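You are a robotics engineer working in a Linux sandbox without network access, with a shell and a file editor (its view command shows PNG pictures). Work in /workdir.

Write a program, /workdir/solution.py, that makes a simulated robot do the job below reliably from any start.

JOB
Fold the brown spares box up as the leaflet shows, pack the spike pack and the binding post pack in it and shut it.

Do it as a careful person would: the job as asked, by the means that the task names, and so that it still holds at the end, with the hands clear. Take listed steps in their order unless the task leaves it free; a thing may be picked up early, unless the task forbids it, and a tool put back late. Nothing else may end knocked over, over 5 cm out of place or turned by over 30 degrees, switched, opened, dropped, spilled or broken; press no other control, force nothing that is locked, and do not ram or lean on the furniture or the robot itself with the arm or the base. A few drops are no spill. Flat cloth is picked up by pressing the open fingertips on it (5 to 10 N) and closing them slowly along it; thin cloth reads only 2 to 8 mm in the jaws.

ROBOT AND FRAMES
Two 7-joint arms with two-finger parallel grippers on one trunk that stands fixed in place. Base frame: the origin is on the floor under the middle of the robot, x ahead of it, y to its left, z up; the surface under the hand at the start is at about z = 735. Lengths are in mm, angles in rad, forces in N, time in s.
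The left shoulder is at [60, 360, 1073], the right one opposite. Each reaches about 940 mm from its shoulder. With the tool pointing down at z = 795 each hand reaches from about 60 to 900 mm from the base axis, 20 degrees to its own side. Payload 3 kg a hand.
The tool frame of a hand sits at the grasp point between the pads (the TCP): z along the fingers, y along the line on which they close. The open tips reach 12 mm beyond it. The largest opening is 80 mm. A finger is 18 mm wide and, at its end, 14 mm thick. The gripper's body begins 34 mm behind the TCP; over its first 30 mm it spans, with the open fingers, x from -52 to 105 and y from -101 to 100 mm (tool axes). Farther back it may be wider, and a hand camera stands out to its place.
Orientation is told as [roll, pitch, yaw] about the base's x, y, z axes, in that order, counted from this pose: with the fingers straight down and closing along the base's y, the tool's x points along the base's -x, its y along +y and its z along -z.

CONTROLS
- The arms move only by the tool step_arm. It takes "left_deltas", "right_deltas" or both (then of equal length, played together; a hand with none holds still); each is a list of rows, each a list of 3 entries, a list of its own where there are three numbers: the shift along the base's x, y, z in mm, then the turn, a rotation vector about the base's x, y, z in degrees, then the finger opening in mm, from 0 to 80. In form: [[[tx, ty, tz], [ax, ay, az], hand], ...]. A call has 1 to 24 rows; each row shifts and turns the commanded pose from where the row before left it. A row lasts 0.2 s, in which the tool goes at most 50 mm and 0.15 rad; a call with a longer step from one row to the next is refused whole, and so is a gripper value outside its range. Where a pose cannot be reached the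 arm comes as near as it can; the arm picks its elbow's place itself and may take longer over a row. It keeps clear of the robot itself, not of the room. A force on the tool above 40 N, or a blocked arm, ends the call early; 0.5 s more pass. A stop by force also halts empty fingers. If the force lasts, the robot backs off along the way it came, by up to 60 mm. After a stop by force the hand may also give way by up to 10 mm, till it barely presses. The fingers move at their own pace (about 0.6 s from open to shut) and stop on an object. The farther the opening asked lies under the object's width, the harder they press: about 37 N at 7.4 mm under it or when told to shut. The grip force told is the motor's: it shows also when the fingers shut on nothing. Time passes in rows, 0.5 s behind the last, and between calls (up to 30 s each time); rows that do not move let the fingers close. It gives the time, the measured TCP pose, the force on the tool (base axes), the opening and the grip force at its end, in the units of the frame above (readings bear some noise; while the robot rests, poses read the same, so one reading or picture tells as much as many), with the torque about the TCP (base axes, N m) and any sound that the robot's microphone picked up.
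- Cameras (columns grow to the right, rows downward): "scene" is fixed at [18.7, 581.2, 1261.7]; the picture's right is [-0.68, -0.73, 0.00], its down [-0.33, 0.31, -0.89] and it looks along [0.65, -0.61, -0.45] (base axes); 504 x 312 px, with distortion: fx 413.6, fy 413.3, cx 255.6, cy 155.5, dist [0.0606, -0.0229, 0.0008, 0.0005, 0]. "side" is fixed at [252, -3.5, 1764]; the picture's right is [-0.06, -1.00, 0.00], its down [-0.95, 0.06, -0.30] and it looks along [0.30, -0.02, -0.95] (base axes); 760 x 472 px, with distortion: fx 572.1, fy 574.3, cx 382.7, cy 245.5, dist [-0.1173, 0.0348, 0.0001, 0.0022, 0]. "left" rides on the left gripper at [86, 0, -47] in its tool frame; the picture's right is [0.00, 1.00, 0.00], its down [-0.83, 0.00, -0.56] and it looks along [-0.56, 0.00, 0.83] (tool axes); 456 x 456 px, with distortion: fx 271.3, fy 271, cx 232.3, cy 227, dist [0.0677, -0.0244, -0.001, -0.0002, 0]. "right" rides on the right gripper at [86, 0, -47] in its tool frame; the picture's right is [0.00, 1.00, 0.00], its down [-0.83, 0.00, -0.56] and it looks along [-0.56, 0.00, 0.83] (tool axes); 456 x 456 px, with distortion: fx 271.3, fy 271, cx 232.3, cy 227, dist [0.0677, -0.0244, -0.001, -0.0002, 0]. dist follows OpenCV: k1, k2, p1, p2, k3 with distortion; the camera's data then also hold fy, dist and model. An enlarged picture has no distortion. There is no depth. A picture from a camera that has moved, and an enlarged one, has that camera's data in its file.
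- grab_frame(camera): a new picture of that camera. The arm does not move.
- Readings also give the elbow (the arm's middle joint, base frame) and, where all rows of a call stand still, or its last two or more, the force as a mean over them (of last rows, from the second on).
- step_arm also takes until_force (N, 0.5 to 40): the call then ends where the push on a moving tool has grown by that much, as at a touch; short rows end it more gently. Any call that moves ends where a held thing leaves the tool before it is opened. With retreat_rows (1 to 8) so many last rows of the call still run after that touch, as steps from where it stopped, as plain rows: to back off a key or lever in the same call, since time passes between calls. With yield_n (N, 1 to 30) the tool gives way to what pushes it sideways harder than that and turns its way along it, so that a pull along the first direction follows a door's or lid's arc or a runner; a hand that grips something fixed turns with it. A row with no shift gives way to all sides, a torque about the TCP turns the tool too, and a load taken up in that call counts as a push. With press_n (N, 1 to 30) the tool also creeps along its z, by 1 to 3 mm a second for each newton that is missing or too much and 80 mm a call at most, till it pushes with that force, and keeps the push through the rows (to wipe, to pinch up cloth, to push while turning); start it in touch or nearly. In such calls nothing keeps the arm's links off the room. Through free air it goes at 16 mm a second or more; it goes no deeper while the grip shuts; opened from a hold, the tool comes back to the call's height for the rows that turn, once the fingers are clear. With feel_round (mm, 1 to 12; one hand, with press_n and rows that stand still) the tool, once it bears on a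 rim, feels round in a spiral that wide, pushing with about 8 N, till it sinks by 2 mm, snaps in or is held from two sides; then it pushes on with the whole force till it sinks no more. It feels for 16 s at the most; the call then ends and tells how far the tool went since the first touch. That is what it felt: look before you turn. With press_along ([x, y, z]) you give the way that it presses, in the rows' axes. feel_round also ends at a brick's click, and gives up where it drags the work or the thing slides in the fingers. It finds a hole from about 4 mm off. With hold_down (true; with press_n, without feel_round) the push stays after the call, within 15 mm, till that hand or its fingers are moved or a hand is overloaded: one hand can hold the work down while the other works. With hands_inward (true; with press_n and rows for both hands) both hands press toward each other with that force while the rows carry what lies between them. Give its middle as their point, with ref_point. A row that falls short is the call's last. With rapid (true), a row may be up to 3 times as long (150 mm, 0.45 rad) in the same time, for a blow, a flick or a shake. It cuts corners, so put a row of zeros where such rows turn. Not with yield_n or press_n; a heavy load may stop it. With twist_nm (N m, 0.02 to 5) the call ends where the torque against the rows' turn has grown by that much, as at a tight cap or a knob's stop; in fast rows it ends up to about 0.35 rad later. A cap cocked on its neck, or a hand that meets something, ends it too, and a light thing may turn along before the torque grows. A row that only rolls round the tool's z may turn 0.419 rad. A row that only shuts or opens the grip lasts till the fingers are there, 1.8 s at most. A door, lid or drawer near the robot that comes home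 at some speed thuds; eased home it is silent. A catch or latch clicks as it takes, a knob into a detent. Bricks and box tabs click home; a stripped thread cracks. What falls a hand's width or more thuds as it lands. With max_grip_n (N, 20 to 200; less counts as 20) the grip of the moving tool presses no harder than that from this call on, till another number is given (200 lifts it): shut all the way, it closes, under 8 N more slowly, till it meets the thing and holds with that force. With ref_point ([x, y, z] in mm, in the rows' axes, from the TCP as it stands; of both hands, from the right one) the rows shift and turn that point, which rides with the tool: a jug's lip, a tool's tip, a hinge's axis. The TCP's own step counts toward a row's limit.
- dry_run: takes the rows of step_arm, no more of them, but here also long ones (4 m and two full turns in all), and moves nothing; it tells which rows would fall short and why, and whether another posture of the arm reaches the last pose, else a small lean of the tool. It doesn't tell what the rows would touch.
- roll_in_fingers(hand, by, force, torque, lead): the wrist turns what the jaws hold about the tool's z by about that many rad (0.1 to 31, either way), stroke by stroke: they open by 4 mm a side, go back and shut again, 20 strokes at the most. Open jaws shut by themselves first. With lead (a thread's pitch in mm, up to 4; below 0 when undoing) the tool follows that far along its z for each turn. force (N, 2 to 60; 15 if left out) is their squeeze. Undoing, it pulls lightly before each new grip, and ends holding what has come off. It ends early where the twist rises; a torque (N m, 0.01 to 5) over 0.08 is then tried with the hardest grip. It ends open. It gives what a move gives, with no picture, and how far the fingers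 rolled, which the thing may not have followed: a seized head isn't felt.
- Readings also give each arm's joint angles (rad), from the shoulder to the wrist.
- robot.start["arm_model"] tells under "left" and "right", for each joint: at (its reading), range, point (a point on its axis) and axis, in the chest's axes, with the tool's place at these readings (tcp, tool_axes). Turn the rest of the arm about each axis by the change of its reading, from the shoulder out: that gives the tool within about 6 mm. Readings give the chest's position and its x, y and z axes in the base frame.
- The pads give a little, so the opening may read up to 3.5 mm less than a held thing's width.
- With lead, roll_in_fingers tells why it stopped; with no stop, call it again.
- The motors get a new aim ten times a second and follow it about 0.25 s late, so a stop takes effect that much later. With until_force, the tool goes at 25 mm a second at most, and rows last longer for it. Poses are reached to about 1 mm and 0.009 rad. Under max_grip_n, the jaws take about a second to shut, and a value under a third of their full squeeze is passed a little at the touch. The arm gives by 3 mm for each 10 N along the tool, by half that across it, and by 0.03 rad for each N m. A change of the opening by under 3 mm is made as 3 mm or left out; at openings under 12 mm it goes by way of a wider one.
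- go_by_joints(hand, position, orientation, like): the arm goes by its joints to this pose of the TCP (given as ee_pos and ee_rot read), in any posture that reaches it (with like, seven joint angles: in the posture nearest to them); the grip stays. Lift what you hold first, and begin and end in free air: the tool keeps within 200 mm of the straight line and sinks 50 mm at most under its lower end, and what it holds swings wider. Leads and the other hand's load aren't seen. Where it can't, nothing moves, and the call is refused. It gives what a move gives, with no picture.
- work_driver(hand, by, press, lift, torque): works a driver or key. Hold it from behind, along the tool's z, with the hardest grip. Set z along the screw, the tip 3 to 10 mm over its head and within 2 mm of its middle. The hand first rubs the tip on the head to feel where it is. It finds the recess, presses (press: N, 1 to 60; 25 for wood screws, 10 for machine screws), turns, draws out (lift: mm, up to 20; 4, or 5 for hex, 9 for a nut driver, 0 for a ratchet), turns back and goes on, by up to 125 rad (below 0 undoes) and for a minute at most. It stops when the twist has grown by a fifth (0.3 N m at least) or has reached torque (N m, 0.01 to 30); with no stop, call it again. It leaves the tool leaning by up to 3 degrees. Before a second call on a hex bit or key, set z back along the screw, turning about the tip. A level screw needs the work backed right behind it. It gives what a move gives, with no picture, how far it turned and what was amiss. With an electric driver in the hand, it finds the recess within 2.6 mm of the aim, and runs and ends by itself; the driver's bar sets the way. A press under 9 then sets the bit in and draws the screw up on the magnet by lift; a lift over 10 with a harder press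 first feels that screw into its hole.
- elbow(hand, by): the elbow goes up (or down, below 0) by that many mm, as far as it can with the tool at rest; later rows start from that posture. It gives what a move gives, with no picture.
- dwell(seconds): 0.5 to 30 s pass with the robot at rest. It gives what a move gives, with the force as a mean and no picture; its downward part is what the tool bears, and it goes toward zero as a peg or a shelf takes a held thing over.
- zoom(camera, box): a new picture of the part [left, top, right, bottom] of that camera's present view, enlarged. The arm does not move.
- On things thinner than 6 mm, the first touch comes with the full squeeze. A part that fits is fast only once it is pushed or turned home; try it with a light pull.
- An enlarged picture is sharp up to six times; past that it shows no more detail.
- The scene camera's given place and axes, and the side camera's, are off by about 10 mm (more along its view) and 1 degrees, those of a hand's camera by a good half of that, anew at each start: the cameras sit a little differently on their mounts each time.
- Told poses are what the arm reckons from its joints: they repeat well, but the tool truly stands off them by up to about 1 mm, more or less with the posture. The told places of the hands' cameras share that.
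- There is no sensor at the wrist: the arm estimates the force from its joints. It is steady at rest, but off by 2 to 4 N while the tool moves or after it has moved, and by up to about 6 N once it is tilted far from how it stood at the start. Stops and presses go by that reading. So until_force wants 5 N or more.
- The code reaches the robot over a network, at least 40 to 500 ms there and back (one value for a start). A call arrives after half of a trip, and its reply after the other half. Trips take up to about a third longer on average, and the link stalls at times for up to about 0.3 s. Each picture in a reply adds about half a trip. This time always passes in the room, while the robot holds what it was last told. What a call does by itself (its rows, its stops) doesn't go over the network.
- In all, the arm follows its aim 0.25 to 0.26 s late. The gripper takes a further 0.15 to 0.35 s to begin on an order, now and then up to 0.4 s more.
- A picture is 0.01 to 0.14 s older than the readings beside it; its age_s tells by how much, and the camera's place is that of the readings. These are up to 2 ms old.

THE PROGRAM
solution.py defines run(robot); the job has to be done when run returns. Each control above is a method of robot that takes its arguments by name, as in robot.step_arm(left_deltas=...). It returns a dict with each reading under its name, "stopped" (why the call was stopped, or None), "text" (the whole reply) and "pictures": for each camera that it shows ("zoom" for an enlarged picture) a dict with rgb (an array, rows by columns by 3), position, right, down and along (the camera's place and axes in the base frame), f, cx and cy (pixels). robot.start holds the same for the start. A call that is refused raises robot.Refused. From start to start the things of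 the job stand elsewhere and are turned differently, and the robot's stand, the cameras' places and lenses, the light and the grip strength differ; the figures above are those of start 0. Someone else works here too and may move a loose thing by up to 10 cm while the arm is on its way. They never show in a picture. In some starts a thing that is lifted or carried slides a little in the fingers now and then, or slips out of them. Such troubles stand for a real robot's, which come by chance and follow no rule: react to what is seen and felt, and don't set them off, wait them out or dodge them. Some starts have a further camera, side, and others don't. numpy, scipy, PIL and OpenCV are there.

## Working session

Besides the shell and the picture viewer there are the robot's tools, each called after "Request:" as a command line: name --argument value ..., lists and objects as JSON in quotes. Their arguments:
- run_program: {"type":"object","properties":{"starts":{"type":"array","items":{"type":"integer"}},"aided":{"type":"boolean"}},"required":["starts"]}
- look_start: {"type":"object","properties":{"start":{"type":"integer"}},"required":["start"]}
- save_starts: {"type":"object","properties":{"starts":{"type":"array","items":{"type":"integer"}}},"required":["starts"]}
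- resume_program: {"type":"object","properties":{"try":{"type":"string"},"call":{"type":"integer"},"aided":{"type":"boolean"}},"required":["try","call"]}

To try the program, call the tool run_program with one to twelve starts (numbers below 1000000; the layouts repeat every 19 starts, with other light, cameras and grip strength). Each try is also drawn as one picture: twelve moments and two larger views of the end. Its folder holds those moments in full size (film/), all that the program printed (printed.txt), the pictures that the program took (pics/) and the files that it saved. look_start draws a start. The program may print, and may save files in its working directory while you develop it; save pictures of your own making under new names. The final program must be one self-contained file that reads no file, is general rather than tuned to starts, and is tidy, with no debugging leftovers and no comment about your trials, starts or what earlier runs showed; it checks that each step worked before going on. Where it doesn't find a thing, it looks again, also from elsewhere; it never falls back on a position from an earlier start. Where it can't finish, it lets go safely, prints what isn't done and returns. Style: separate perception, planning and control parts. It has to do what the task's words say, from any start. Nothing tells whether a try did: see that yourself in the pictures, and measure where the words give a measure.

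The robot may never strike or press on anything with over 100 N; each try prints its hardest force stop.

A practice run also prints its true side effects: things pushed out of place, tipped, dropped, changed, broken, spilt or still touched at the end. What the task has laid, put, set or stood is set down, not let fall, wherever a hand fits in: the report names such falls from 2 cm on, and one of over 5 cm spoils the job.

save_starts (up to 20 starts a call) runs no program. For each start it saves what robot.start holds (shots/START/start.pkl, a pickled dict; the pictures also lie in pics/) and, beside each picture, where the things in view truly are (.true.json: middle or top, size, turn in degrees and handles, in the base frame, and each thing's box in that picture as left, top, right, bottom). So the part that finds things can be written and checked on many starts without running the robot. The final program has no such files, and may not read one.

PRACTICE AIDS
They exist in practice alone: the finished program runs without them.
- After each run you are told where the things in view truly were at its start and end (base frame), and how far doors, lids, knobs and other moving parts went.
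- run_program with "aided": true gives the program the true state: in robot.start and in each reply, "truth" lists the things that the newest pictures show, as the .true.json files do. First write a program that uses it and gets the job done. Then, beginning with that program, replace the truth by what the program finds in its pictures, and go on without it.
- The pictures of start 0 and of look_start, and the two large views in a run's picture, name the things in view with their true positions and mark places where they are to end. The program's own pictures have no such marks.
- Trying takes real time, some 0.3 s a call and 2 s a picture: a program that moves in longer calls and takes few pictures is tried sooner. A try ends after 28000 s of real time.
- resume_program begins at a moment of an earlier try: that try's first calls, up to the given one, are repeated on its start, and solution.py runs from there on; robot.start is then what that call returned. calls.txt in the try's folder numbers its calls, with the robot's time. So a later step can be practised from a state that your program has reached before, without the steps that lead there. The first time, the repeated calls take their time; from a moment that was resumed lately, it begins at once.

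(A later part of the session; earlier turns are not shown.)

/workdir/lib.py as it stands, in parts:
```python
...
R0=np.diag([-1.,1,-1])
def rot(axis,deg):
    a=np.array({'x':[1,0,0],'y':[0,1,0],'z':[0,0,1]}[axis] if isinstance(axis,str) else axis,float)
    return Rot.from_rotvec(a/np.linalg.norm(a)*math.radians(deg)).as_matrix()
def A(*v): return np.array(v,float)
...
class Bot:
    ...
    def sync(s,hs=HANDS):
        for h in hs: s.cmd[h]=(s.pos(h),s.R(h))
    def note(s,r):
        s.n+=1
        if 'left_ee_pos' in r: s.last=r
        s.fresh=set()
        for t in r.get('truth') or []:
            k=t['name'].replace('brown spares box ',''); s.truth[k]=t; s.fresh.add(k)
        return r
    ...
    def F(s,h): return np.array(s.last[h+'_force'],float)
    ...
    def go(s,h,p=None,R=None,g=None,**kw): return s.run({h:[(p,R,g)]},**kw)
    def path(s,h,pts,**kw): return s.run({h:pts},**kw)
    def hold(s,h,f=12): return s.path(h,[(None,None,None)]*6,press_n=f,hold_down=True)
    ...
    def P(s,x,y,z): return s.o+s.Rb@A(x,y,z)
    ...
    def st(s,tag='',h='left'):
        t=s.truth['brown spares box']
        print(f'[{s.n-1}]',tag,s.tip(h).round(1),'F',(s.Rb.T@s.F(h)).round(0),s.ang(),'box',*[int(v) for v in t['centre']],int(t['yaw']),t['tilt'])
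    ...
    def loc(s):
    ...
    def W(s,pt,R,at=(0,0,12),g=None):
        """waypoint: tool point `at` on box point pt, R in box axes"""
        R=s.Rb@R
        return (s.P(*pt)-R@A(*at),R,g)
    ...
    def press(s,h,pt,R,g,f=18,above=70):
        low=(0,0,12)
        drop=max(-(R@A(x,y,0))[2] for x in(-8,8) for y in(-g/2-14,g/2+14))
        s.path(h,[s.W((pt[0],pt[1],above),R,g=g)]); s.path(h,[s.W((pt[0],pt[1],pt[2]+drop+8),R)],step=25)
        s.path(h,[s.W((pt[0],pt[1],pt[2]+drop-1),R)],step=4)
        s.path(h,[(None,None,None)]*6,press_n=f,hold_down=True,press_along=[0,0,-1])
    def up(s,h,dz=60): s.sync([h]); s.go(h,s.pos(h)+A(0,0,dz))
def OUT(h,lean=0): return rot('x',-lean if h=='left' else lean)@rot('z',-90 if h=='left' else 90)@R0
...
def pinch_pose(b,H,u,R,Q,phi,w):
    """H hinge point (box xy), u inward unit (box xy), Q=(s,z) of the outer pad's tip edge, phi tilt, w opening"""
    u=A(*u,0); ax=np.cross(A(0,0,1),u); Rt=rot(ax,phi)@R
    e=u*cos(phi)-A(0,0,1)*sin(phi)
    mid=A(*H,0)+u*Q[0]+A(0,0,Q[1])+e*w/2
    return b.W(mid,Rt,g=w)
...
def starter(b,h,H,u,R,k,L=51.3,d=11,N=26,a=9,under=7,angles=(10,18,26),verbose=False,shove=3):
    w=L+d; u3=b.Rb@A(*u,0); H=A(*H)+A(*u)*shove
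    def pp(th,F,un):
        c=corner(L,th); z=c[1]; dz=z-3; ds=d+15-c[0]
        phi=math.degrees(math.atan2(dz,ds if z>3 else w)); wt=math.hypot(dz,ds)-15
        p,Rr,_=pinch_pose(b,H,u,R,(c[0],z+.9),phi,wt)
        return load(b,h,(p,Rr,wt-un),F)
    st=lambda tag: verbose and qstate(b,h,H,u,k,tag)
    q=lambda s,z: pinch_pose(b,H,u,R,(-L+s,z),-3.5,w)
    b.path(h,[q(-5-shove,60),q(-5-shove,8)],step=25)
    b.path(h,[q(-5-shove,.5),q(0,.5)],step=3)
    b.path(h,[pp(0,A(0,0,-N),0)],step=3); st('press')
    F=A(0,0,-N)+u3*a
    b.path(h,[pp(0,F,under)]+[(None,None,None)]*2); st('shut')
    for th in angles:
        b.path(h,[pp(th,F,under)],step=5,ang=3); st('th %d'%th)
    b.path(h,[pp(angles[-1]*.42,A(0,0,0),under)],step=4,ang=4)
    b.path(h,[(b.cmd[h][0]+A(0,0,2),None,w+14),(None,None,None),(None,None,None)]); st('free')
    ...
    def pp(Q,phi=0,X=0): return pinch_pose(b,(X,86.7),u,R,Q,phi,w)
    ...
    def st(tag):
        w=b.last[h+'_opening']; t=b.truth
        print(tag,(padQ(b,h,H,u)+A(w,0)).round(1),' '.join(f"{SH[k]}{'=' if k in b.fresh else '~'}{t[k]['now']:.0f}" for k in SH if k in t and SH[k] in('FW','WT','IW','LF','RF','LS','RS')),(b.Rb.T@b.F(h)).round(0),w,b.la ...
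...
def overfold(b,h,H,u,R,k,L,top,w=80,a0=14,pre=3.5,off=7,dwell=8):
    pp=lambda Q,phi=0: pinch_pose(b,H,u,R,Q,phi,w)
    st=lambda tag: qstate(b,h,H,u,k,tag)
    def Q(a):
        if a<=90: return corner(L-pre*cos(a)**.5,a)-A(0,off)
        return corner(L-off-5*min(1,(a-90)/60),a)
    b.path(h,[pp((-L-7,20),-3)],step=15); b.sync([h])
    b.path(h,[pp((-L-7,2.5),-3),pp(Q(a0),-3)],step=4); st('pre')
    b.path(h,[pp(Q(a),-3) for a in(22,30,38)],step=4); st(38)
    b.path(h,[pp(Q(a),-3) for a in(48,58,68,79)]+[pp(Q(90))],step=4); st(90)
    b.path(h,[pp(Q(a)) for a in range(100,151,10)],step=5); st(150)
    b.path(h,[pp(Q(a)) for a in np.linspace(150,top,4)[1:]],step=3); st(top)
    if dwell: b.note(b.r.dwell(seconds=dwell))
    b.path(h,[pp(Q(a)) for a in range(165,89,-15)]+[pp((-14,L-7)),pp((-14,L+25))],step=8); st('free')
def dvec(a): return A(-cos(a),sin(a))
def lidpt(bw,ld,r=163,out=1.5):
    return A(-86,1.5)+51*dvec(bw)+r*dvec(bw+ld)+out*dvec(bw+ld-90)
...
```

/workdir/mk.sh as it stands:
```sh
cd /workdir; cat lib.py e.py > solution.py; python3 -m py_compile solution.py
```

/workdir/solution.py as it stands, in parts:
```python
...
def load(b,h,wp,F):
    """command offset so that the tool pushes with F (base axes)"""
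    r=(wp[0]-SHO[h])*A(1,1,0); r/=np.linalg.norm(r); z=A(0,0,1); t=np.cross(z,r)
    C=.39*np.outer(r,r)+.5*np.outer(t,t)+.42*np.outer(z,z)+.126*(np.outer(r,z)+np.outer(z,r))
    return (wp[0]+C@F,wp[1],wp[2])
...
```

Request:
resume_program --try "runs/056_start6" --call 246 --aided true

```text
start 6: the program ran to its end; ended at 571 s after 10 calls; force stops 0; side effects: none; picture: runs/057_start6/film.png
truly, at the start (base frame, mm): brown spares box middle [590.0, -136.0, 736.0], turned 179.0 degrees; spike pack middle [610.0, 122.0, 746.0], turned -73.0 degrees; brown spares box inside top [590.0, -137.0, 738.0], turned 179.0 degrees; binding post pack middle [762.0, 206.0, 746.0], turned 168.0 degrees; oak diffuser block middle [630.0, 445.0, 760.0], turned -85.0 degrees; brown spares box right back ear middle [471.0, -246.0, 736.0], turned to 0.0 degrees (shut 90.0, open 0.0); brown spares box back wall middle [588.0, -248.0, 736.0], turned to -0.0 degrees (shut 90.0, open 0.0); brown spares box right side middle [472.0, -134.0, 736.0], turned to -0.0 degrees (shut 90.0, open 0.0); brown spares box right lid wing middle [479.0, -357.0, 736.0], turned to 0.0 degrees (shut 90.0, open 0.0); cherry diffuser block middle [755.0, 445.0, 775.0], turned -86.0 degrees; oak diffuser block middle [630.0, 525.0, 780.0], turned -90.0 degrees; brown spares box lid middle [586.0, -355.0, 736.0], turned to 0.0 degrees (shut 90.0, open 0.0); brown spares box inner wall middle [592.0, 34.0, 736.0], turned to -0.0 degrees (shut 90.0, open 0.0); brown spares box wall top middle [592.0, 5.0, 736.0], turned to -0.0 degrees (shut 90.0, open 0.0); brown spares box right front ear middle [474.0, -21.0, 736.0], turned to -0.0 degrees (shut 90.0, open 0.0);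 brown spares box left back ear middle [705.0, -249.0, 736.0], turned to 0.0 degrees (shut 90.0, open 0.0)
truly, at the end (base frame, mm): brown spares box middle [602.0, -81.0, 736.0], turned -179.0 degrees; brown spares box inside top [603.0, -83.0, 738.0], turned -179.0 degrees; binding post pack middle [762.0, 206.0, 746.0], turned 168.0 degrees; brown spares box wall top middle [600.0, 2.0, 788.0], turned to 87.9 degrees (shut 90.0, open 0.0); brown spares box lid flap middle [604.0, -123.0, 918.0], turned to 102.6 degrees (shut 90.0, open 0.0); brown spares box front wall middle [600.0, 5.0, 762.0], turned to 89.4 degrees (shut 90.0, open 0.0); brown spares box lid middle [605.0, -170.0, 854.0], turned to 57.4 degrees (shut 90.0, open 0.0); brown spares box inner wall middle [601.0, -2.0, 763.0], turned to 91.2 degrees (shut 90.0, open 0.0); brown spares box right lid wing middle [521.0, -152.0, 850.0], turned to 100.3 degrees (shut 90.0, open 0.0); brown spares box left lid wing middle [687.0, -148.0, 850.0], turned to 101.5 degrees (shut 90.0, open 0.0); brown spares box left side middle [694.0, -79.0, 762.0], turned to 89.9 degrees (shut 90.0, open 0.0); brown spares box back wall middle [605.0, -183.0, 757.0], turned to 53.3 degrees (shut 90.0, open 0.0); brown spares box right side middle [511.0, -84.0, 762.0], turned to 89.6 degrees (shut 90.0, open 0.0); brown spares box right back ear middle [541.0, -168.0, 762.0], turned to 87.1 degrees (shut 90.0, open 0.0); brown spares box left back ear middle [668.0, -164.0, 762.0], turned to 87.3 degrees (shut 90.0, open 0.0); oak diffuser block middle [630.0, 445.0, 760.0], turned -85.0 degrees
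truly, parts that move: brown spares box right back ear turns from 90 (shut) to 0 (open) degrees: 0 at the start, 0 to 90.1 on the way, 87.1 at the end; brown spares box back wall turns from 90 (shut) to 0 (open) degrees: -0 at the start, -0 to 90.6 on the way, 53.3 at the end; brown spares box right side turns from 90 (shut) to 0 (open) degrees: -0 at the start, -0 to 89.6 on the way, 89.6 at the end; brown spares box right lid wing turns from 90 (shut) to 0 (open) degrees: 0 at the start, 0 to 105.1 on the way, 100.3 at the end; brown spares box lid turns from 90 (shut) to 0 (open) degrees: 0 at the start, 0 to 92.7 on the way, 57.4 at the end; brown spares box inner wall turns from 90 (shut) to 0 (open) degrees: -0 at the start, -0 to 91.2 on the way, 91.2 at the end; brown spares box wall top turns from 90 (shut) to 0 (open) degrees: -0 at the start, -0 to 88 on the way, 87.9 at the end; brown spares box right front ear turns from 90 (shut) to 0 (open) degrees: -0 at the start, -0 to -0 on the way, -0 at the end
[2] press [ 0.5 47.3 47.8] F [-5. -4. 12.] WT=88 FL=105 IW=91 FW=89 LID=92 LW=102 RW=100 LS=90 RS=90 BW=90 LB=90 RB=90 box 603 -87 736 -179 0
[4] press [ 0.6 47.4 47.6] F [-6. -5. 17.] WT=88 FL=105 IW=91 FW=89 LID=92 LW=102 RW=100 LS=90 RS=90 BW=90 LB=90 RB=90 box 603 -87 736 -179 0
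[6] press [ 0.8 47.5 47.5] F [-8. -6. 23.] WT=88 FL=106 IW=91 FW=89 LID=92 LW=102 RW=100 LS=90 RS=90 BW=90 LB=90 RB=90 box 604 -87 736 -179 0
[7] 30 [ 1.9 48.2 46.9] F [-4. -4. 21.] WT=88 FL=109 IW=91 FW=89 LID=93 LW=105 RW=105 LS=90 RS=90 BW=90 LB=90 RB=90 box 605 -86 736 -179 0
[8] 30 [ -1.5 -22.3 173.8] F [0. 1. 1.] WT=88 FL=103 IW=91 FW=89 LID=57 LW=102 RW=100 LS=90 RS=90 BW=68 LB=88 RB=88 box 602 -81 736 -179 0
[9] free [  -1.8 -148.4  181.9] F [-1. -0.  0.] WT=88 FL=103 IW=91 FW=89 LID=57 LW=102 RW=100 LS=90 RS=90 BW=53 LB=87 RB=87 box 602 -81 736 -179 0
[10] free [  -1.5 -149.   240.9] F [-2.  1. -1.] WT=88 FL=103 IW=91 FW=89 LID=57 LW=102 RW=100 LS=90 RS=90 BW=53 LB=87 RB=87 box 602 -81 736 -179 0
```

```bash
cd /workdir
sed -n '/^def run/,$p' runs/053_start6/solution.py; cat runs/053_start6/printed.txt | head -40; sed -n '143,175p' runs/053_start6/calls.txt | tr '\n' ';'; python3 -c "
import json
for t in json.load(open('shots/6/pics/000_side.true.json')) if isinstance(json.load(open('shots/6/pics/000_side.true.json')),list) else json.load(open('shots/6/pics/000_side.true.json')).values():
    print(t)
" | grep -i pack
```

```text
def run(robot):
    b=Bot(robot); b.grip['right']=0; b.grip['left']=0; b.loc(); h='right'
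    b.path(h,[(None,None,40)]+[(None,None,None)]*3); b.up(h,80)
    b.go('left',b.pos('left')+A(0,0,-1),b.R('left'),step=3); b.sync()
    b.go('left',b.pos('left')+A(0,50,0),step=8); b.st('dragged'); b.loc()
    b.go('left',b.pos('left')+A(0,0,-4),step=2); b.st('down')
    starter(b,h,(0,-300),(0,1),R0,'lid flap',L=43,d=14,shove=1,angles=(10,20,30,36),verbose=True); b.loc()
    overfold(b,h,(0,-300),(0,1),R0,'lid flap',43,182,w=50); b.st('flap')
    b.path('left',[(None,None,40)]+[(None,None,None)]*3); b.up('left',70); b.loc()
    b.go(h,b.P(-100,-250,100),b.Rb@OUT(h,4))
    b.path('left',[b.W((0,20,100),OUT('left',4),g=45)])
    b.press('left',(0,-132,3),OUT('left',4),45,19,above=90); b.st('hold')
    for sx,k in((-1,'right lid wing'),(1,'left lid wing')):
        b.loc()
        starter(b,h,(sx*87,-240),(-sx,0),OUT(h,4),k,L=43.6,d=14,shove=1,angles=(10,20,30,36),verbose=True); b.loc()
        overfold(b,h,(sx*87,-240),(-sx,0),OUT(h,4),k,43.6,174,w=50); b.st(k)
[4] dragged [ 27.9 128.6  12.4] F [-0. -7. 22.] FW=90 IW=100 WT=81 RS=89 RB=86 RF=90 LS=90 LB=86 box 603 -93 737 179 0
[5] down [25.5 83.7  8.8] F [-7.  1. 26.] FW=90 IW=100 WT=81 RS=89 RB=86 RF=90 LS=90 LB=86 box 603 -93 737 179 0
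press Q -44.3 1.1 phi -2.3 F -2 20 w 57.4 g 1.5 ang 0.0 [598.0, -394.0, 736.0]
shut Q -43.9 1.1 phi -2.2 F -12 20 w 56.2 g 12.5 ang 0.1 [598.0, -394.0, 736.0]
th 10 Q -43.3 5.9 phi 2.7 F -14 16 w 55.9 g 11.1 ang 6.9 [598.0, -394.0, 736.0]
th 20 Q -41.9 12.5 phi 9.0 F -16 17 w 54.8 g 12.8 ang 15.9 [598.0, -393.0, 736.0]
th 30 Q -38.8 19.5 phi 15.2 F -18 18 w 52.2 g 9.1 ang 25.8 [598.0, -393.0, 736.0]
th 36 Q -36.7 23.0 phi 18.8 F -21 21 w 51.4 g 9.3 ang 31.6 [598.0, -393.0, 736.0]
free Q -49.4 15.1 phi 6.5 F -1 0 w 70.7 g 0.1 ang 12.1 [598.0, -392.0, 737.0]
pre Q -42.1 2.8 phi -3.1 F -8 1 w 51.1 g 3.4 ang 13.2 [598.0, -392.0, 736.0]
38 Q -37.2 17.5 phi -3.1 F -10 2 w 51.8 g 4.3 ang 29.9 [597.0, -392.0, 739.0]
90 Q -2.4 36.7 phi -0.2 F -5 0 w 50.3 g 1.6 ang 88.6 [597.0, -392.0, 738.0]
150 Q 26.5 19.1 phi -0.1 F -3 3 w 50.0 g 0.3 ang 149.7 [597.0, -392.0, 736.0]
182 Q 30.9 7.2 phi 0.3 F -2 15 w 50.0 g 0.6 ang 172.0 [597.0, -392.0, 736.0]
free Q -13.6 66.0 phi -0.2 F -1 0 w 49.6 g 0.1 ang 102.9 [598.0, -392.0, 736.0]
[23] flap [26.6 83.6  7.5] F [ 1.  2. 24.] FW=90 IW=91 WT=90 RS=89 RB=86 RF=90 LS=90 LB=86 FL=103 box 604 -92 737 179 0
[31] hold [  -3.7 -132.6    3.1] F [-4.  6. 18.] FW=89 IW=90 WT=90 RS=89 RB=86 RF~90 LS=90 LB=86 FL=103 box 605 -92 736 179 0
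press Q -44.6 -1.5 phi -4.5 F -6 27 w 58.5 g 1.6 ang 0.4 [514.0, -310.0, 736.0]
shut Q -44.5 -1.5 phi -4.4 F -13 24 w 58.5 g 16.2 ang 0.4 [514.0, -310.0, 736.0]
th 10 Q -42.8 5.8 phi 2.4 F -12 22 w 56.6 g 13.2 ang 7.0 [514.0, -310.0, 736.0]
th 20 Q -41.7 12.0 phi 8.4 F -12 21 w 55.9 g 12.1 ang 15.5 [514.0, -310.0, 736.0]
th 30 Q -39.0 19.1 phi 15.1 F -12 23 w 54.4 g 12.6 ang 25.7 [514.0, -310.0, 736.0]
th 36 Q -36.9 23.0 phi 18.7 F -14 24 w 52.9 g 12.1 ang 31.5 [514.0, -310.0, 736.0]
free Q -49.8 14.6 phi 6.8 F -0 0 w 72.2 g 0.1 ang 12.7 [517.0, -311.0, 736.0]
pre Q -41.9 1.9 phi -2.5 F -4 1 w 51.1 g 2.1 ang 12.3 [517.0, -311.0, 736.0]
38 Q -36.4 17.1 phi -2.5 F -6 -2 w 51.4 g 3.5 ang 25.1 [519.0, -311.0, 741.0]
90 Q -3.8 37.8 phi 0.5 F -5 -0 w 51.1 g 1.9 ang 76.3 [524.0, -313.0, 739.0]
150 Q 26.2 20.8 phi 0.3 F -2 7 w 50.3 g 1.1 ang 137.0 [524.0, -313.0, 736.0]
174 Q 32.6 8.9 phi 0.1 F 1 6 w 49.6 g 0.1 ang 167.7 [524.0, -313.0, 736.0]
free Q -14.5 68.2 phi 0.0 F -1 0 w 50.0 g 0.0 ang 100.5 [524.0, -313.0, 737.0]
[49] right lid wing [  -3.5 -131.5    3.2] F [ 5.  2. 20.] FW=89 IW=90 WT=90 RS=89 RB=86 RF~90 LS=90 LB=86 RW=100 FL=103 box 602 -90 736 -178 0
press Q -45.4 1.4 phi -2.1 F -2 22 w 58.1 g 0.1 ang 0.2 [697.0, -306.0, 736.0]
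shut Q -42.4 1.4 phi -2.0 F -8 22 w 55.9 g 10.0 ang 0.1 [697.0, -306.0, 736.0]
th 10 Q -41.5 6.9 phi 3.5 F -12 19 w 55.5 g 9.4 ang 7.6 [696.0, -306.0, 736.0]
th 20 Q -40.2 13.4 phi 9.5 F -11 17 w 55.1 g 8.4 ang 16.4 [696.0, -307.0, 736.0]
th 30 Q -36.8 19.9 phi 15.8 F -13 17 w 52.5 g 9.1 ang 25.8 [695.0, -307.0, 736.0]
th 36 Q -34.2 24.3 phi 19.7 F -13 16 w 51.8 g 7.7 ang 32.1 [695.0, -307.0, 736.0]
free Q -49.8 14.4 phi 6.8 F 1 0 w 71.8 g 0.0 ang 10.2 [695.0, -307.0, 736.0]
pre Q -41.3 4.8 phi -2.6 F -4 1 w 51.1 g 2.7 ang 12.4 [695.0, -307.0, 736.0]
38 Q -35.4 19.6 phi -2.6 F -8 0 w 51.4 g 3.7 ang 27.7 [693.0, -309.0, 739.0]
143 309.3 s step_arm;144 310.9 s step_arm;145 312.5 s step_arm;146 315.1 s step_arm;147 316.8 s step_arm;148 317.6 s step_arm;149 319.6 s step_arm;150 320.9 s step_arm;151 325.2 s step_arm;152 327.0 s step_arm;153 328.4 s step_arm;154 330.1 s step_arm;155 331.3 s step_arm;156 333.1 s step_arm;157 334.7 s step_arm;158 335.7 s step_arm;159 337.1 s step_arm;160 338.3 s step_arm;161 339.4 s step_arm;162 341.6 s step_arm;163 343.4 s step_arm;164 346.1 s step_arm;165 349.1 s step_arm;166 350.9 s step_arm;167 359.5 s dwell;168 363.7 s step_arm;169 366.0 s step_arm;170 367.0 s step_arm;171 369.9 s step_arm;172 372.9 s step_arm;173 374.3 s step_arm;174 375.7 s step_arm;175 376.9 s step_arm;[{'name': 'brown spares box', 'centre': [590.0, -136.0, 736.0], 'size': [183.0, 173.0, 3.0], 'yaw': 179.0, 'tilt': 0, 'foot_top_z': [735.0, 738.0], 'box': [371, 242, 443, 320]}, {'name': 'spike pack', 'centre': [610.0, 122.0, 746.0], 'size': [70.0, 44.0, 22.0], 'yaw': -73.0, 'tilt': 0, 'foot_top_z': [735.0, 757.0], 'box': [282, 260, 317, 287]}, {'name': 'brown spares box inside', 'top': [590.0, -137.0, 738.0], 'size': [156.0, 136.0], 'yaw': 179.0}, {'name': 'binding post pack',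 'centre': [762.0, 206.0, 746.0], 'size': [78.0, 48.0, 22.0], 'yaw': 168.0, 'tilt': 0, 'foot_top_z': [735.0, 757.0], 'box': [250, 192, 279, 228]}, {'name': 'oak diffuser block', 'centre': [630.0, 445.0, 760.0], 'size': [40.0, 40.0, 50.0], 'yaw': -85.0, 'tilt': 0, 'foot_top_z': [735.0, 785.0], 'box': [151, 256, 177, 274]}, {'name': 'brown spares box right back ear', 'centre': [471.0, -246.0, 736.0], 'handles': [[475.0, -268.0, 736.0]], 'moves': 'turns', 'axis': [-1.0, 0.02, 0.0], 'pivot': [471.0, -217.0, 736.0], 'now': 0.0, 'shut_open': [90.0, 0.0], 'box': [441, 321, 466, 341]}, {'name': 'brown spares box back wall', 'centre': [588.0, -248.0, 736.0], 'moves': 'turns', 'axis': [-1.0, 0.02, 0.0], 'pivot': [588.0, -222.0, 736.0], 'now': -0.0, 'shut_open': [90.0, 0.0], 'box': [443, 244, 465, 320]}, {'name': 'brown spares box right side', 'centre': [472.0, -134.0, 736.0], 'moves': 'turns', 'axis': [0.02, 1.0, 0.0], 'pivot': [498.0, -134.0, 736.0], 'now': -0.0, 'shut_open': [90.0, 0.0], 'box': [372, 319, 442, 341]}, {'name': 'brown spares box right lid wing', 'centre': [479.0, -357.0, 736.0], 'handles': [[464.0, -368.0, 736.0]], 'moves': 'turns', 'axis': [0.02, 1.0, 0.0], 'pivot': [499.0, -354.0, 736.0], 'now': 0.0, 'shut_open': [90.0, 0.0], 'box': [467, 317, 528, 336]}, {'name': 'cherry diffuser block', 'centre': [755.0, 445.0, 775.0], 'size': [40.0, 40.0, 80.0], 'yaw': -86.0, 'tilt': 0, 'foot_top_z': [735.0, 815.0], 'box': [146, 201, 178, 223]}, {'name': 'oak diffuser block', 'centre': [630.0, 525.0, 780.0], 'size': [40.0, 40.0, 90.0], 'yaw': -90.0, 'tilt': 0, 'foot_top_z': [735.0, 825.0], 'box': [111, 257, 146, 275]}, {'name': 'brown spares box lid', 'centre': [586.0, -355.0, 736.0], 'moves': 'turns', 'axis': [-1.0, 0.02, 0.0], 'pivot': [587.0, -273.0, 736.0], 'now': 0.0, 'shut_open':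 [90.0, 0.0], 'box': [464, 246, 531, 319]}, {'name': 'brown spares box inner wall', 'centre': [592.0, 34.0, 736.0], 'handles': [[593.0, 51.0, 736.0]], 'moves': 'turns', 'axis': [1.0, -0.02, 0.0], 'pivot': [592.0, 9.0, 736.0], 'now': -0.0, 'shut_open': [90.0, 0.0], 'box': [325, 244, 348, 318]}, {'name': 'brown spares box wall top', 'centre': [592.0, 5.0, 736.0], 'moves': 'turns', 'axis': [1.0, -0.02, 0.0], 'pivot': [592.0, 2.0, 736.0], 'now': -0.0, 'shut_open': [90.0, 0.0], 'box': [347, 244, 351, 318]}, {'name': 'brown spares box right front ear', 'centre': [474.0, -21.0, 736.0], 'handles': [[479.0, 1.0, 736.0]], 'moves': 'turns', 'axis': [1.0, -0.02, 0.0], 'pivot': [473.0, -51.0, 736.0], 'now': -0.0, 'shut_open': [90.0, 0.0], 'box': [347, 321, 373, 340]}, {'name': 'brown spares box left back ear', 'centre': [705.0, -249.0, 736.0], 'handles': [[694.0, -271.0, 736.0]], 'moves': 'turns', 'axis': [-1.0, 0.02, 0.0], 'pivot': [706.0, -221.0, 736.0], 'now': 0.0, 'shut_open': [90.0, 0.0], 'box': [442, 223, 466, 243]}]
```

```bash
cd /workdir; python3 - <<'E'
s=open('lib.py').read()
s=s.replace("""    b.path(h,[pp(Q(a)) for a in range(100,151,10)],step=5); st(150)
    b.path(h,[pp(Q(a)) for a in np.linspace(150,top,4)[1:]],step=3); st(top)
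    if dwell: b.note(b.r.dwell(seconds=dwell))
    b.path(h,[pp(Q(a)) for a in range(165,89,-15)]+[pp((-14,L-7)),pp((-14,L+25))],step=8); st('free')
""","""    b.path(h,[pp(Q(a)) for a in range(100,min(top,150)+1,10)],step=5)
    if top>150: b.path(h,[pp(Q(a)) for a in np.linspace(150,top,4)[1:]],step=3)
    st(top)
    if dwell: b.note(b.r.dwell(seconds=dwell))
    if top>150: b.path(h,[pp(Q(a)) for a in range(165,89,-15)]+[pp((-14,L-7)),pp((-14,L+25))],step=8)
    else: b.path(h,[pp(Q(90)),pp((-20,L-12)),pp((-40,L-16)),pp((-40,L+25))],step=8)
    st('free')
""")
s+='''
def tophold(b,lean=25,z=50):
    R=OUT('left',lean)
    b.path('left',[b.W((0,88,110),R,at=(9,0,12),g=40),b.W((0,88,62),R,at=(9,0,12))],step=25); b.sync(['left'])
    b.path('left',[b.W((0,88,z),R,at=(9,0,12))],step=3); b.st('hold')
def flappose(b,bw,ld,f,rho=18,g=None):
    p=lidpt(bw,ld,163,0)+rho*dvec(bw+ld+f)
    return b.W((0,*p),rot('x',90-(bw+ld+f))@R0,g=g)
def pack(b,name,X,Y,w):
    h='left'; t=b.truth[name]; c=A(*t['centre'][:2],735)
    yaw=(t['yaw']+135)%180-135
    R=rot('z',yaw)@R0
    b.path(h,[(c+A(0,0,120),R,w+24),(c+A(0,0,50),R,None)]); b.sync([h]); b.go(h,c+A(0,0,22),R,step=10)
    b.path(h,[(None,None,0)]); b.path(h,[(None,None,None)]*3); f0=b.F(h)
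    b.go(h,c+A(0,0,110)); b.path(h,[(None,None,None)]*3); print(name,b.last['left_opening'],b.last['left_grasp_force'],f0,b.F(h))
    b.loc(); b.path(h,[b.W((X,Y,95),OUT(h)),b.W((X,Y,30),OUT(h))],step=25); b.sync([h])
    b.path(h,[b.W((X,Y,12.5),OUT(h))],step=5); b.st('set')
    b.path(h,[(None,None,w+8)]); b.up(h,90); print(b.truth[name]['centre'],b.truth[name]['yaw'],b.P(X,Y,14))
'''
open('lib.py','w').write(s)
E
cat > e.py <<'E'
def run(robot):
    b=Bot(robot); b.grip['right']=71; b.grip['left']=0; b.loc(); h='right'
    overfold(b,h,(0,-300),(0,1),R0,'lid flap',43,100,w=50); b.st('flap')
    b.path('left',[(None,None,40)]+[(None,None,None)]*3); b.up('left',70); b.loc()
    b.go(h,b.P(-100,-250,100),b.Rb@OUT(h,4))
    b.path('left',[b.W((0,20,100),OUT('left',4),g=45)])
    b.press('left',(0,-132,3),OUT('left',4),45,19,above=90); b.st('hold')
    for sx,k in((-1,'right lid wing'),(1,'left lid wing')):
        b.loc()
        starter(b,h,(sx*87,-240),(-sx,0),OUT(h,4),k,L=43.6,d=14,shove=1,angles=(10,20,30,36)); b.loc()
        overfold(b,h,(sx*87,-240),(-sx,0),OUT(h,4),k,43.6,168,w=50); b.st(k)
    b.up(h,60); b.up('left',90); b.sync(); b.loc(); tophold(b); b.loc()
    b.path(h,[b.W((0,-330,110),rot('x',15)@R0,g=50),b.W((0,-318,45),rot('x',15)@R0)],step=25); b.sync([h])
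    b.path(h,[flappose(b,0,0,75)],step=8); b.path(h,[(None,None,0)]); b.st('pinch',h)
    b.path(h,[flappose(b,*a) for a in((3,8,72),(10,14,68),(20,18,63))],step=10); b.st('up',h)
    b.path(h,[flappose(b,*a) for a in((30,20,58),(40,21,54),(50,22,52))],step=10); b.note(robot.dwell(seconds=5)); b.st('up',h)
    b.path(h,[flappose(b,*a) for a in((40,18,54),(28,10,54))],step=10); b.path(h,[(None,None,40)]); b.up(h,60); b.st('rest',h)
    b.go(h,b.P(0,-370,160),b.Rb@OUT(h,25))
    b.up('left',70); b.sync()
    pack(b,'binding post pack',29,22,48)
    pack(b,'spike pack',-29,-30,44)
    b.loc(); tophold(b,30)
E
sh mk.sh
```

```text
(no output)
```

Request:
resume_program --try "runs/053_start6" --call 160 --aided true

```text
start 6: the program ran to its end; ended at 526 s after 88 calls; force stops 2, the hardest at 40 N; side effects: spares box roll is still touched; picture: runs/058_start6/film.png
truly, at the start (base frame, mm): brown spares box middle [590.0, -136.0, 736.0], turned 179.0 degrees; spike pack middle [610.0, 122.0, 746.0], turned -73.0 degrees; brown spares box inside top [590.0, -137.0, 738.0], turned 179.0 degrees; binding post pack middle [762.0, 206.0, 746.0], turned 168.0 degrees; oak diffuser block middle [630.0, 445.0, 760.0], turned -85.0 degrees; brown spares box right back ear middle [471.0, -246.0, 736.0], turned to 0.0 degrees (shut 90.0, open 0.0); brown spares box back wall middle [588.0, -248.0, 736.0], turned to -0.0 degrees (shut 90.0, open 0.0); brown spares box right side middle [472.0, -134.0, 736.0], turned to -0.0 degrees (shut 90.0, open 0.0); brown spares box right lid wing middle [479.0, -357.0, 736.0], turned to 0.0 degrees (shut 90.0, open 0.0); cherry diffuser block middle [755.0, 445.0, 775.0], turned -86.0 degrees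; oak diffuser block middle [630.0, 525.0, 780.0], turned -90.0 degrees; brown spares box lid middle [586.0, -355.0, 736.0], turned to 0.0 degrees (shut 90.0, open 0.0); brown spares box inner wall middle [592.0, 34.0, 736.0], turned to -0.0 degrees (shut 90.0, open 0.0); brown spares box wall top middle [592.0, 5.0, 736.0], turned to -0.0 degrees (shut 90.0, open 0.0); brown spares box right front ear middle [474.0, -21.0, 736.0], turned to -0.0 degrees (shut 90.0, open 0.0); brown spares box left back ear middle [705.0, -249.0, 736.0], turned to 0.0 degrees (shut 90.0, open 0.0)
truly, at the end (base frame, mm): brown spares box middle [596.0, -74.0, 736.0], turned 166.0 degrees; spike pack middle [561.0, -96.0, 749.0], turned -104.0 degrees; binding post pack middle [629.0, -59.0, 749.0], turned 75.0 degrees; brown spares box wall top middle [616.0, 7.0, 788.0], turned to 89.3 degrees (shut 90.0, open 0.0); brown spares box front wall middle [617.0, 10.0, 762.0], turned to 89.5 degrees (shut 90.0, open 0.0); brown spares box inner wall middle [615.0, 4.0, 762.0], turned to 89.9 degrees (shut 90.0, open 0.0); brown spares box right front ear middle [555.0, 22.0, 762.0], turned to 89.6 degrees (shut 90.0, open 0.0); brown spares box lid flap middle [528.0, -349.0, 848.0], turned to 54.0 degrees (shut 90.0, open 0.0); brown spares box left side middle [685.0, -96.0, 762.0], turned to 89.9 degrees (shut 90.0, open 0.0); brown spares box right side middle [507.0, -52.0, 762.0], turned to 89.2 degrees (shut 90.0, open 0.0); brown spares box left back ear middle [637.0, -172.0, 762.0], turned to 85.9 degrees (shut 90.0, open 0.0); brown spares box lid middle [546.0, -275.0, 790.0], turned to 8.4 degrees (shut 90.0, open 0.0); brown spares box back wall middle [569.0, -182.0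, 745.0], turned to 18.9 degrees (shut 90.0, open 0.0); brown spares box left lid wing middle [649.0, -301.0, 797.0], turned to 17.6 degrees (shut 90.0, open 0.0); brown spares box right lid wing middle [442.0, -252.0, 792.0], turned to 1.0 degrees (shut 90.0, open 0.0); leaflet middle [961.0, 50.0, 868.0], turned 90.0 degrees
truly, parts that move: brown spares box right back ear turns from 90 (shut) to 0 (open) degrees: 0 at the start, 0 to 86.3 on the way, 86 at the end; brown spares box back wall turns from 90 (shut) to 0 (open) degrees: -0 at the start, -0.7 to 19 on the way, 18.9 at the end; brown spares box right side turns from 90 (shut) to 0 (open) degrees: -0 at the start, -0 to 89.2 on the way, 89.2 at the end; brown spares box right lid wing turns from 90 (shut) to 0 (open) degrees: 0 at the start, 0 to 1.3 on the way, 1 at the end; brown spares box lid turns from 90 (shut) to 0 (open) degrees: 0 at the start, 0 to 23.5 on the way, 8.4 at the end; brown spares box inner wall turns from 90 (shut) to 0 (open) degrees: -0 at the start, -0 to 100.7 on the way, 89.9 at the end; brown spares box wall top turns from 90 (shut) to 0 (open) degrees: -0 at the start, -0 to 89.6 on the way, 89.3 at the end; brown spares box right front ear turns from 90 (shut) to 0 (open) degrees: -0 at the start, -0 to 89.9 on the way, 89.6 at the end
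d): the force on the tool passed its limit at 40 N (the readings are from after the stop); the commanded pose is now the measured one
pre Q -39.9 2.2 phi -3.1 F -2 0 w 50.3 g 0.0 ang 1.1 [523.0, -312.0, 736.0]
38 Q -33.4 17.6 phi -3.2 F -1 -0 w 50.0 g 0.0 ang 1.1 [524.0, -312.0, 736.0]
90 Q -1.4 38.0 phi 0.1 F -1 0 w 50.0 g 0.0 ang 1.1 [524.0, -312.0, 736.0]
168 Q 31.1 9.7 phi 0.0 F -1 2 w 50.0 g 0.0 ang 1.0 [524.0, -312.0, 736.0]
free Q -14.1 69.1 phi 0.0 F -1 0 w 50.0 g 0.3 ang 1.0 [524.0, -312.0, 736.0]
[33] right lid wing [  -4.7 -131.9    3.5] F [1. 0. 4.] FL=57 FW=89 IW=90 WT=89 RF~90 LS=90 RS=89 LB=86 RB=86 box 607 -91 736 -179 0
pre Q -40.6 3.2 phi -3.1 F -2 0 w 51.1 g 1.2 ang 10.9 [695.0, -309.0, 737.0]
38 Q -34.3 17.7 phi -3.1 F -1 -1 w 51.1 g 1.4 ang 16.6 [689.0, -310.0, 747.0]
90 Q -3.8 37.8 phi -0.2 F -4 0 w 51.8 g 2.4 ang 36.2 [666.0, -313.0, 753.0]
168 Q 29.7 9.2 phi -0.2 F -2 2 w 51.1 g 1.7 ang 15.0 [627.0, -308.0, 736.0]
free Q -13.5 67.4 phi -0.3 F 0 0 w 50.3 g 0.0 ang 17.6 [628.0, -308.0, 736.0]
[51] left lid wing [  -4.1 -133.4    3.8] F [-1.  0.  4.] FL=56 FW=89 IW=90 WT=89 RF~90 LS=90 LW=18 RS=89 LB=85 RB=86 box 595 -74 737 166 0
[55] hold [ 0.3 80.  57.1] F [-2. -1.  8.] FL=56 FW=89 IW=90 WT=89 RF=90 LS=90 LW=18 RS=89 LB=85 RB=86 box 595 -75 737 166 0
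[58] pinch [  -0.4 -305.3   18.6] F [-2. -0.  1.] FL=74 FW=89 IW=90 WT=89 RF=90 LS=90 LW=18 RS=89 LB=85 RB=86 box 596 -75 737 166 0
[59] up [  -0.8 -259.4  136.5] F [-0. -3.  2.] FL=64 FW=90 IW=90 WT=89 RF=90 LID=17 LS=90 LW=18 RS=89 LB=85 RB=86 box 596 -74 737 166 0
[61] up [  -0.3 -160.   209.5] F [ 2. -4.  2.] FL=52 FW=90 IW=90 WT=89 RF=90 LID=23 LS=90 LW=18 RS=89 LB=87 RB=86 box 596 -74 737 166 0
[64] rest [  -1.1 -259.4  201.9] F [-0. -1.  0.] FL=54 FW=90 IW=90 WT=89 RF=90 LID=8 LS=90 LW=18 RS=89 LB=86 RB=86 box 596 -74 736 166 0
binding post pack 47.7 21.2 [-0.1 -0.6  1.5] [ 0.8 -0.9 -0.3]
[74] set [29.1 22.9 13.1] F [ 1. -1.  0.] FL=54 FW=89 IW=90 WT=89 RF=90 LID=8 LS=90 LW=18 RS=89 LB=86 RB=86 BW=19 box 596 -74 736 166 0
[629.0, -59.0, 749.0] 75.0 [629.00496913 -59.89319194 749.        ]
spike pack 43.7 20.7 [ 0.8 -0.4  1.3] [0.8 0.2 0. ]
[84] set [-28.8 -30.1  13. ] F [ 0. -1. -0.] FL=54 FW=89 IW=90 WT=89 RF=90 LID=8 LS=90 LW~18 RS=89 LB=86 RB=86 BW=19 box 596 -74 736 166 0
[561.0, -96.0, 749.0] -104.0 [560.41334073 -96.37910511 749.        ]
[88] hold [-0.4 80.1 57.6] F [-2. -1. 11.] FL=54 FW=90 IW=90 WT=89 RF=90 LID=8 LS=90 LW=18 RS=89 LB=86 RB=86 BW=19 box 596 -74 736 166 0
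```

```bash
cd /workdir; head -16 runs/058_start6/printed.txt | cut -c1-220; sed -n '160,196p' runs/058_start6/calls.txt | tr '\n' ';'
```

```text
pre Q -42.3 2.5 phi -2.9 F -7 1 w 51.1 g 2.6 ang 12.1 [598.0, -392.0, 737.0]
38 Q -37.2 17.9 phi -2.8 F -9 2 w 51.8 g 4.3 ang 29.8 [597.0, -392.0, 739.0]
90 Q -3.3 37.3 phi -0.2 F -4 2 w 50.3 g 1.2 ang 87.6 [598.0, -392.0, 737.0]
100 Q 3.5 36.4 phi -0.1 F -3 3 w 50.3 g 1.7 ang 97.9 [598.0, -392.0, 736.0]
free Q -40.4 67.2 phi -0.1 F 0 0 w 49.6 g 0.0 ang 56.8 [598.0, -392.0, 737.0]
[7] flap [26.4 83.8  7.3] F [-0.  2. 23.] FL=57 FW=90 IW=91 WT=90 RF=90 LS=90 RS=89 LB=86 RB=86 box 604 -92 737 179 0
  ! stopped in row 4 (left hand): the force on the tool passed its limit at 40 N (the readings are from after the stop); the commanded pose is now the measured one
[15] hold [   0.8 -132.5    3. ] F [-5.  5. 20.] FL=57 FW=89 IW=90 WT=89 RF~90 LS=90 RS=89 LB=86 RB=86 box 606 -92 736 179 0
  ! stopped in row 3 (right hand): the force on the tool passed its limit at 40 N (the readings are from after the stop); the commanded pose is now the measured one
pre Q -39.9 2.2 phi -3.1 F -2 0 w 50.3 g 0.0 ang 1.1 [523.0, -312.0, 736.0]
38 Q -33.4 17.6 phi -3.2 F -1 -0 w 50.0 g 0.0 ang 1.1 [524.0, -312.0, 736.0]
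90 Q -1.4 38.0 phi 0.1 F -1 0 w 50.0 g 0.0 ang 1.1 [524.0, -312.0, 736.0]
168 Q 31.1 9.7 phi 0.0 F -1 2 w 50.0 g 0.0 ang 1.0 [524.0, -312.0, 736.0]
free Q -14.1 69.1 phi 0.0 F -1 0 w 50.0 g 0.3 ang 1.0 [524.0, -312.0, 736.0]
[33] right lid wing [  -4.7 -131.9    3.5] F [1. 0. 4.] FL=57 FW=89 IW=90 WT=89 RF~90 LS=90 RS=89 LB=86 RB=86 box 607 -91 736 -179 0
pre Q -40.6 3.2 phi -3.1 F -2 0 w 51.1 g 1.2 ang 10.9 [695.0, -309.0, 737.0]
160 338.3 s step_arm;161 339.2 s step_arm;162 341.4 s step_arm;163 343.2 s step_arm;164 346.0 s step_arm;165 347.0 s step_arm;166 355.5 s dwell;167 358.7 s step_arm;168 361.0 s step_arm;169 361.9 s step_arm;170 364.9 s step_arm;171 367.9 s step_arm;172 369.8 s step_arm;173 371.5 s step_arm;174 372.4 s step_arm;175 374.2 s step_arm;176 375.8 s step_arm;177 377.6 s step_arm;178 378.9 s step_arm;179 380.1 s step_arm;180 381.3 s step_arm;181 382.8 s step_arm;182 384.2 s step_arm;183 385.2 s step_arm;184 386.6 s step_arm;185 387.8 s step_arm;186 388.8 s step_arm;187 391.1 s step_arm;188 392.9 s step_arm;189 395.9 s step_arm;190 398.8 s step_arm;191 400.6 s step_arm;192 409.2 s dwell;193 413.1 s step_arm;194 416.4 s step_arm;195 418.1 s step_arm;196 419.5 s step_arm;
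```

```bash
cd /workdir
python3 - <<'E'
s=open('lib.py').read()
s=s.replace("""        s.path(h,[s.W((pt[0],pt[1],pt[2]+drop-1),R)],step=4)
        s.path(h,[(None,None,None)]*6,press_n=f,hold_down=True,press_along=[0,0,-1])
""","""        s.sync([h]); s.path(h,[load(s,h,s.W((pt[0],pt[1],pt[2]+drop),R),A(0,0,-f)),(None,None,None),(None,None,None)],step=3)
""")
s=s.replace("""    q=lambda s,z: pinch_pose(b,H,u,R,(-L+s,z),-3.5,w)
    b.path(h,[q(-5-shove,60),q(-5-shove,8)],step=25)
    b.path(h,[q(-5-shove,.5),q(0,.5)],step=3)
""","""    q=lambda s,z: pinch_pose(b,H,u,R,(-L+s,z),-2,w)
    b.path(h,[q(-5-shove,60),q(-5-shove,8)],step=25); b.sync([h])
    b.path(h,[q(-5-shove,.5),q(0,.5)],step=3); st('shove')
""")
open('lib.py','w').write(s)
s=open('e.py').read()
i=s.index("    overfold(b,h,(0,-300)"); j=s.index("    b.press('left'")
s=s[:i]+s[j:]
s=s.replace("b.grip['right']=71; b.grip['left']=0","b.grip['right']=50; b.grip['left']=45").replace("angles=(10,20,30,36))","angles=(10,20,30,36),verbose=True)")
open('e.py','w').write(s)
E
sh mk.sh
```

```text
(no output)
```

Request:
resume_program --try "runs/058_start6" --call 171 --aided true

```text
start 6: the program ran to its end; ended at 527 s after 76 calls; force stops 0; side effects: spares box roll is still touched; picture: runs/059_start6/film.png
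truly, at the start (base frame, mm): brown spares box middle [590.0, -136.0, 736.0], turned 179.0 degrees; spike pack middle [610.0, 122.0, 746.0], turned -73.0 degrees; brown spares box inside top [590.0, -137.0, 738.0], turned 179.0 degrees; binding post pack middle [762.0, 206.0, 746.0], turned 168.0 degrees; oak diffuser block middle [630.0, 445.0, 760.0], turned -85.0 degrees; brown spares box right back ear middle [471.0, -246.0, 736.0], turned to 0.0 degrees (shut 90.0, open 0.0); brown spares box back wall middle [588.0, -248.0, 736.0], turned to -0.0 degrees (shut 90.0, open 0.0); brown spares box right side middle [472.0, -134.0, 736.0], turned to -0.0 degrees (shut 90.0, open 0.0); brown spares box right lid wing middle [479.0, -357.0, 736.0], turned to 0.0 degrees (shut 90.0, open 0.0); cherry diffuser block middle [755.0, 445.0, 775.0], turned -86.0 degrees; oak diffuser block middle [630.0, 525.0, 780.0], turned -90.0 degrees; brown spares box lid middle [586.0, -355.0, 736.0], turned to 0.0 degrees (shut 90.0, open 0.0); brown spares box inner wall middle [592.0, 34.0, 736.0], turned to -0.0 degrees (shut 90.0, open 0.0); brown spares box wall top middle [592.0, 5.0, 736.0], turned to -0.0 degrees (shut 90.0, open 0.0); brown spares box right front ear middle [474.0, -21.0, 736.0], turned to -0.0 degrees (shut 90.0, open 0.0); brown spares box left back ear middle [705.0, -249.0, 736.0], turned to 0.0 degrees (shut 90.0, open 0.0)
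truly, at the end (base frame, mm): brown spares box middle [595.0, -89.0, 736.0], turned -176.0 degrees; spike pack middle [568.0, -119.0, 749.0], turned -86.0 degrees; brown spares box inside top [595.0, -90.0, 738.0], turned -176.0 degrees; binding post pack middle [623.0, -64.0, 749.0], turned 94.0 degrees; brown spares box wall top middle [588.0, -5.0, 788.0], turned to 89.3 degrees (shut 90.0, open 0.0); brown spares box front wall middle [588.0, -2.0, 762.0], turned to 89.5 degrees (shut 90.0, open 0.0); brown spares box inner wall middle [589.0, -9.0, 762.0], turned to 89.9 degrees (shut 90.0, open 0.0); brown spares box right front ear middle [526.0, -10.0, 762.0], turned to 89.6 degrees (shut 90.0, open 0.0); brown spares box lid flap middle [616.0, -370.0, 849.0], turned to 53.3 degrees (shut 90.0, open 0.0); brown spares box left side middle [686.0, -82.0, 762.0], turned to 89.9 degrees (shut 90.0, open 0.0); brown spares box right side middle [503.0, -95.0, 762.0], turned to 89.2 degrees (shut 90.0, open 0.0); brown spares box left back ear middle [664.0, -169.0, 762.0], turned to 85.9 degrees (shut 90.0, open 0.0); brown spares box right back ear middle [538.0, -178.0, 762.0], turned to 85.7 degrees (shut 90.0, open 0.0); brown spares box lid middle [610.0, -296.0, 789.0], turned to 13.3 degrees (shut 90.0, open 0.0); brown spares box back wall middle [603.0, -200.0, 743.0], turned to 15.2 degrees (shut 90.0, open 0.0); brown spares box left lid wing middle [694.0, -283.0, 808.0], turned to 97.5 degrees (shut 90.0, open 0.0)
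truly, parts that move: brown spares box right back ear turns from 90 (shut) to 0 (open) degrees: 0 at the start, 0 to 85.8 on the way, 85.7 at the end; brown spares box back wall turns from 90 (shut) to 0 (open) degrees: -0 at the start, -0.1 to 15.2 on the way, 15.2 at the end; brown spares box right side turns from 90 (shut) to 0 (open) degrees: -0 at the start, -0 to 89.2 on the way, 89.2 at the end; brown spares box right lid wing turns from 90 (shut) to 0 (open) degrees: 0 at the start, 0 to 144.5 on the way, 85.3 at the end; brown spares box lid turns from 90 (shut) to 0 (open) degrees: 0 at the start, 0 to 32.8 on the way, 13.3 at the end; brown spares box inner wall turns from 90 (shut) to 0 (open) degrees: -0 at the start, -0 to 95.6 on the way, 89.9 at the end; brown spares box wall top turns from 90 (shut) to 0 (open) degrees: -0 at the start, -0 to 89.6 on the way, 89.3 at the end; brown spares box right front ear turns from 90 (shut) to 0 (open) degrees: -0 at the start, -0 to 89.8 on the way, 89.6 at the end
0]
press Q -43.5 1.4 phi -2.1 F 1 22 w 57.4 g 0.0 ang 0.2 [703.0, -296.0, 736.0]
shut Q -43.0 1.3 phi -2.0 F -11 20 w 57.0 g 12.7 ang 0.3 [703.0, -296.0, 736.0]
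th 10 Q -40.3 7.0 phi 3.5 F -13 18 w 56.2 g 11.5 ang 7.8 [701.0, -296.0, 736.0]
th 20 Q -38.6 13.2 phi 9.5 F -12 16 w 55.1 g 12.1 ang 16.6 [700.0, -297.0, 736.0]
th 30 Q -35.4 19.8 phi 15.8 F -11 15 w 52.5 g 8.8 ang 25.9 [700.0, -297.0, 736.0]
th 36 Q -33.2 23.9 phi 19.4 F -12 16 w 51.4 g 6.5 ang 31.8 [700.0, -297.0, 736.0]
free Q -49.9 15.3 phi 6.6 F 2 1 w 71.8 g 0.0 ang 11.5 [700.0, -297.0, 736.0]
pre Q -41.7 3.4 phi -2.7 F -6 -0 w 51.4 g 3.3 ang 13.1 [700.0, -298.0, 736.0]
38 Q -35.9 19.2 phi -2.3 F -7 -0 w 51.4 g 3.8 ang 28.6 [698.0, -299.0, 741.0]
90 Q -2.7 38.2 phi 0.5 F -2 1 w 50.7 g 1.8 ang 84.3 [697.0, -300.0, 738.0]
168 Q 30.5 12.2 phi 0.6 F 2 6 w 49.6 g 0.1 ang 162.5 [697.0, -300.0, 736.0]
free Q -13.1 67.9 phi 0.2 F 2 0 w 50.0 g 0.1 ang 97.6 [697.0, -300.0, 737.0]
[39] left lid wing [  -4.8 -136.1    3.5] F [-2.  0. 13.] WT=89 IW=90 FW=89 RW=85 RF~90 RS=89 LS=90 RB=86 FL=57 LB=86 LW=98 box 594 -88 736 -176 0
[43] hold [ 0.5 80.3 56.4] F [-2.  0.  9.] WT=89 IW=90 FW=89 RW~85 RF=90 RS=89 LS=90 RB=86 FL=57 LB=86 LW=98 box 594 -88 736 -176 0
[46] pinch [-2.000e-01 -3.054e+02  1.950e+01] F [-2. -1.  1.] WT=89 IW=90 FW=90 RW=85 RF=90 RS=89 LS=90 RB=86 FL=75 LB=86 LW=98 box 594 -88 737 -176 0
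[47] up [   0.7 -260.   136.4] F [-1. -3.  2.] WT=89 IW=90 FW=90 RW=85 RF=90 RS=89 LS=90 RB=86 FL=64 LID=20 LB=86 LW=98 box 595 -88 737 -176 1
[49] up [   0.  -160.1  210.5] F [ 2. -5.  1.] WT=89 IW=90 FW=90 RW=85 RF=90 RS=89 LS=90 RB=86 FL=50 LID=33 LB=86 LW=98 box 595 -89 738 -176 1
[52] rest [   0.3 -260.6  202.1] F [-1. -1.  2.] WT=89 IW=90 FW=89 RW=85 RF=90 RS=89 LS=90 RB=86 FL=53 LID=13 LB=86 LW=98 box 595 -88 736 -176 0
binding post pack 47.7 20.8 [ 1.1 -0.2  0.4] [ 0.4 -0.3 -0.1]
[62] set [29.8 22.8 12.6] F [-0. -1. -0.] WT=89 IW=90 FW=89 RW~85 RF=90 RS=89 LS=90 RB=86 FL=53 LID=13 LB=86 BW=15 LW=98 box 595 -88 736 -176 0
[623.0, -64.0, 749.0] 94.0 [622.02420229 -64.61157823 749.        ]
spike pack 43.7 21.1 [ 1.1 -0.6  0.8] [ 0.2 -0.3 -0.7]
[72] set [-28.9 -29.4  13. ] F [0. 0. 1.] WT=89 IW=90 FW=89 RW=85 RF=90 RS=89 LS=90 RB=86 FL=53 LID=13 LB=86 BW=15 LW~98 box 595 -89 736 -176 0
[568.0, -119.0, 749.0] -86.0 [ 567.85145829 -120.61110858  749.        ]
[76] hold [ 0.5 79.9 57.5] F [-2.  0.  9.] WT=89 IW=90 FW=90 RW~85 RF=90 RS=89 LS=90 RB=86 FL=53 LID=13 LB=86 BW=15 LW=98 box 595 -89 736 -176 0
```

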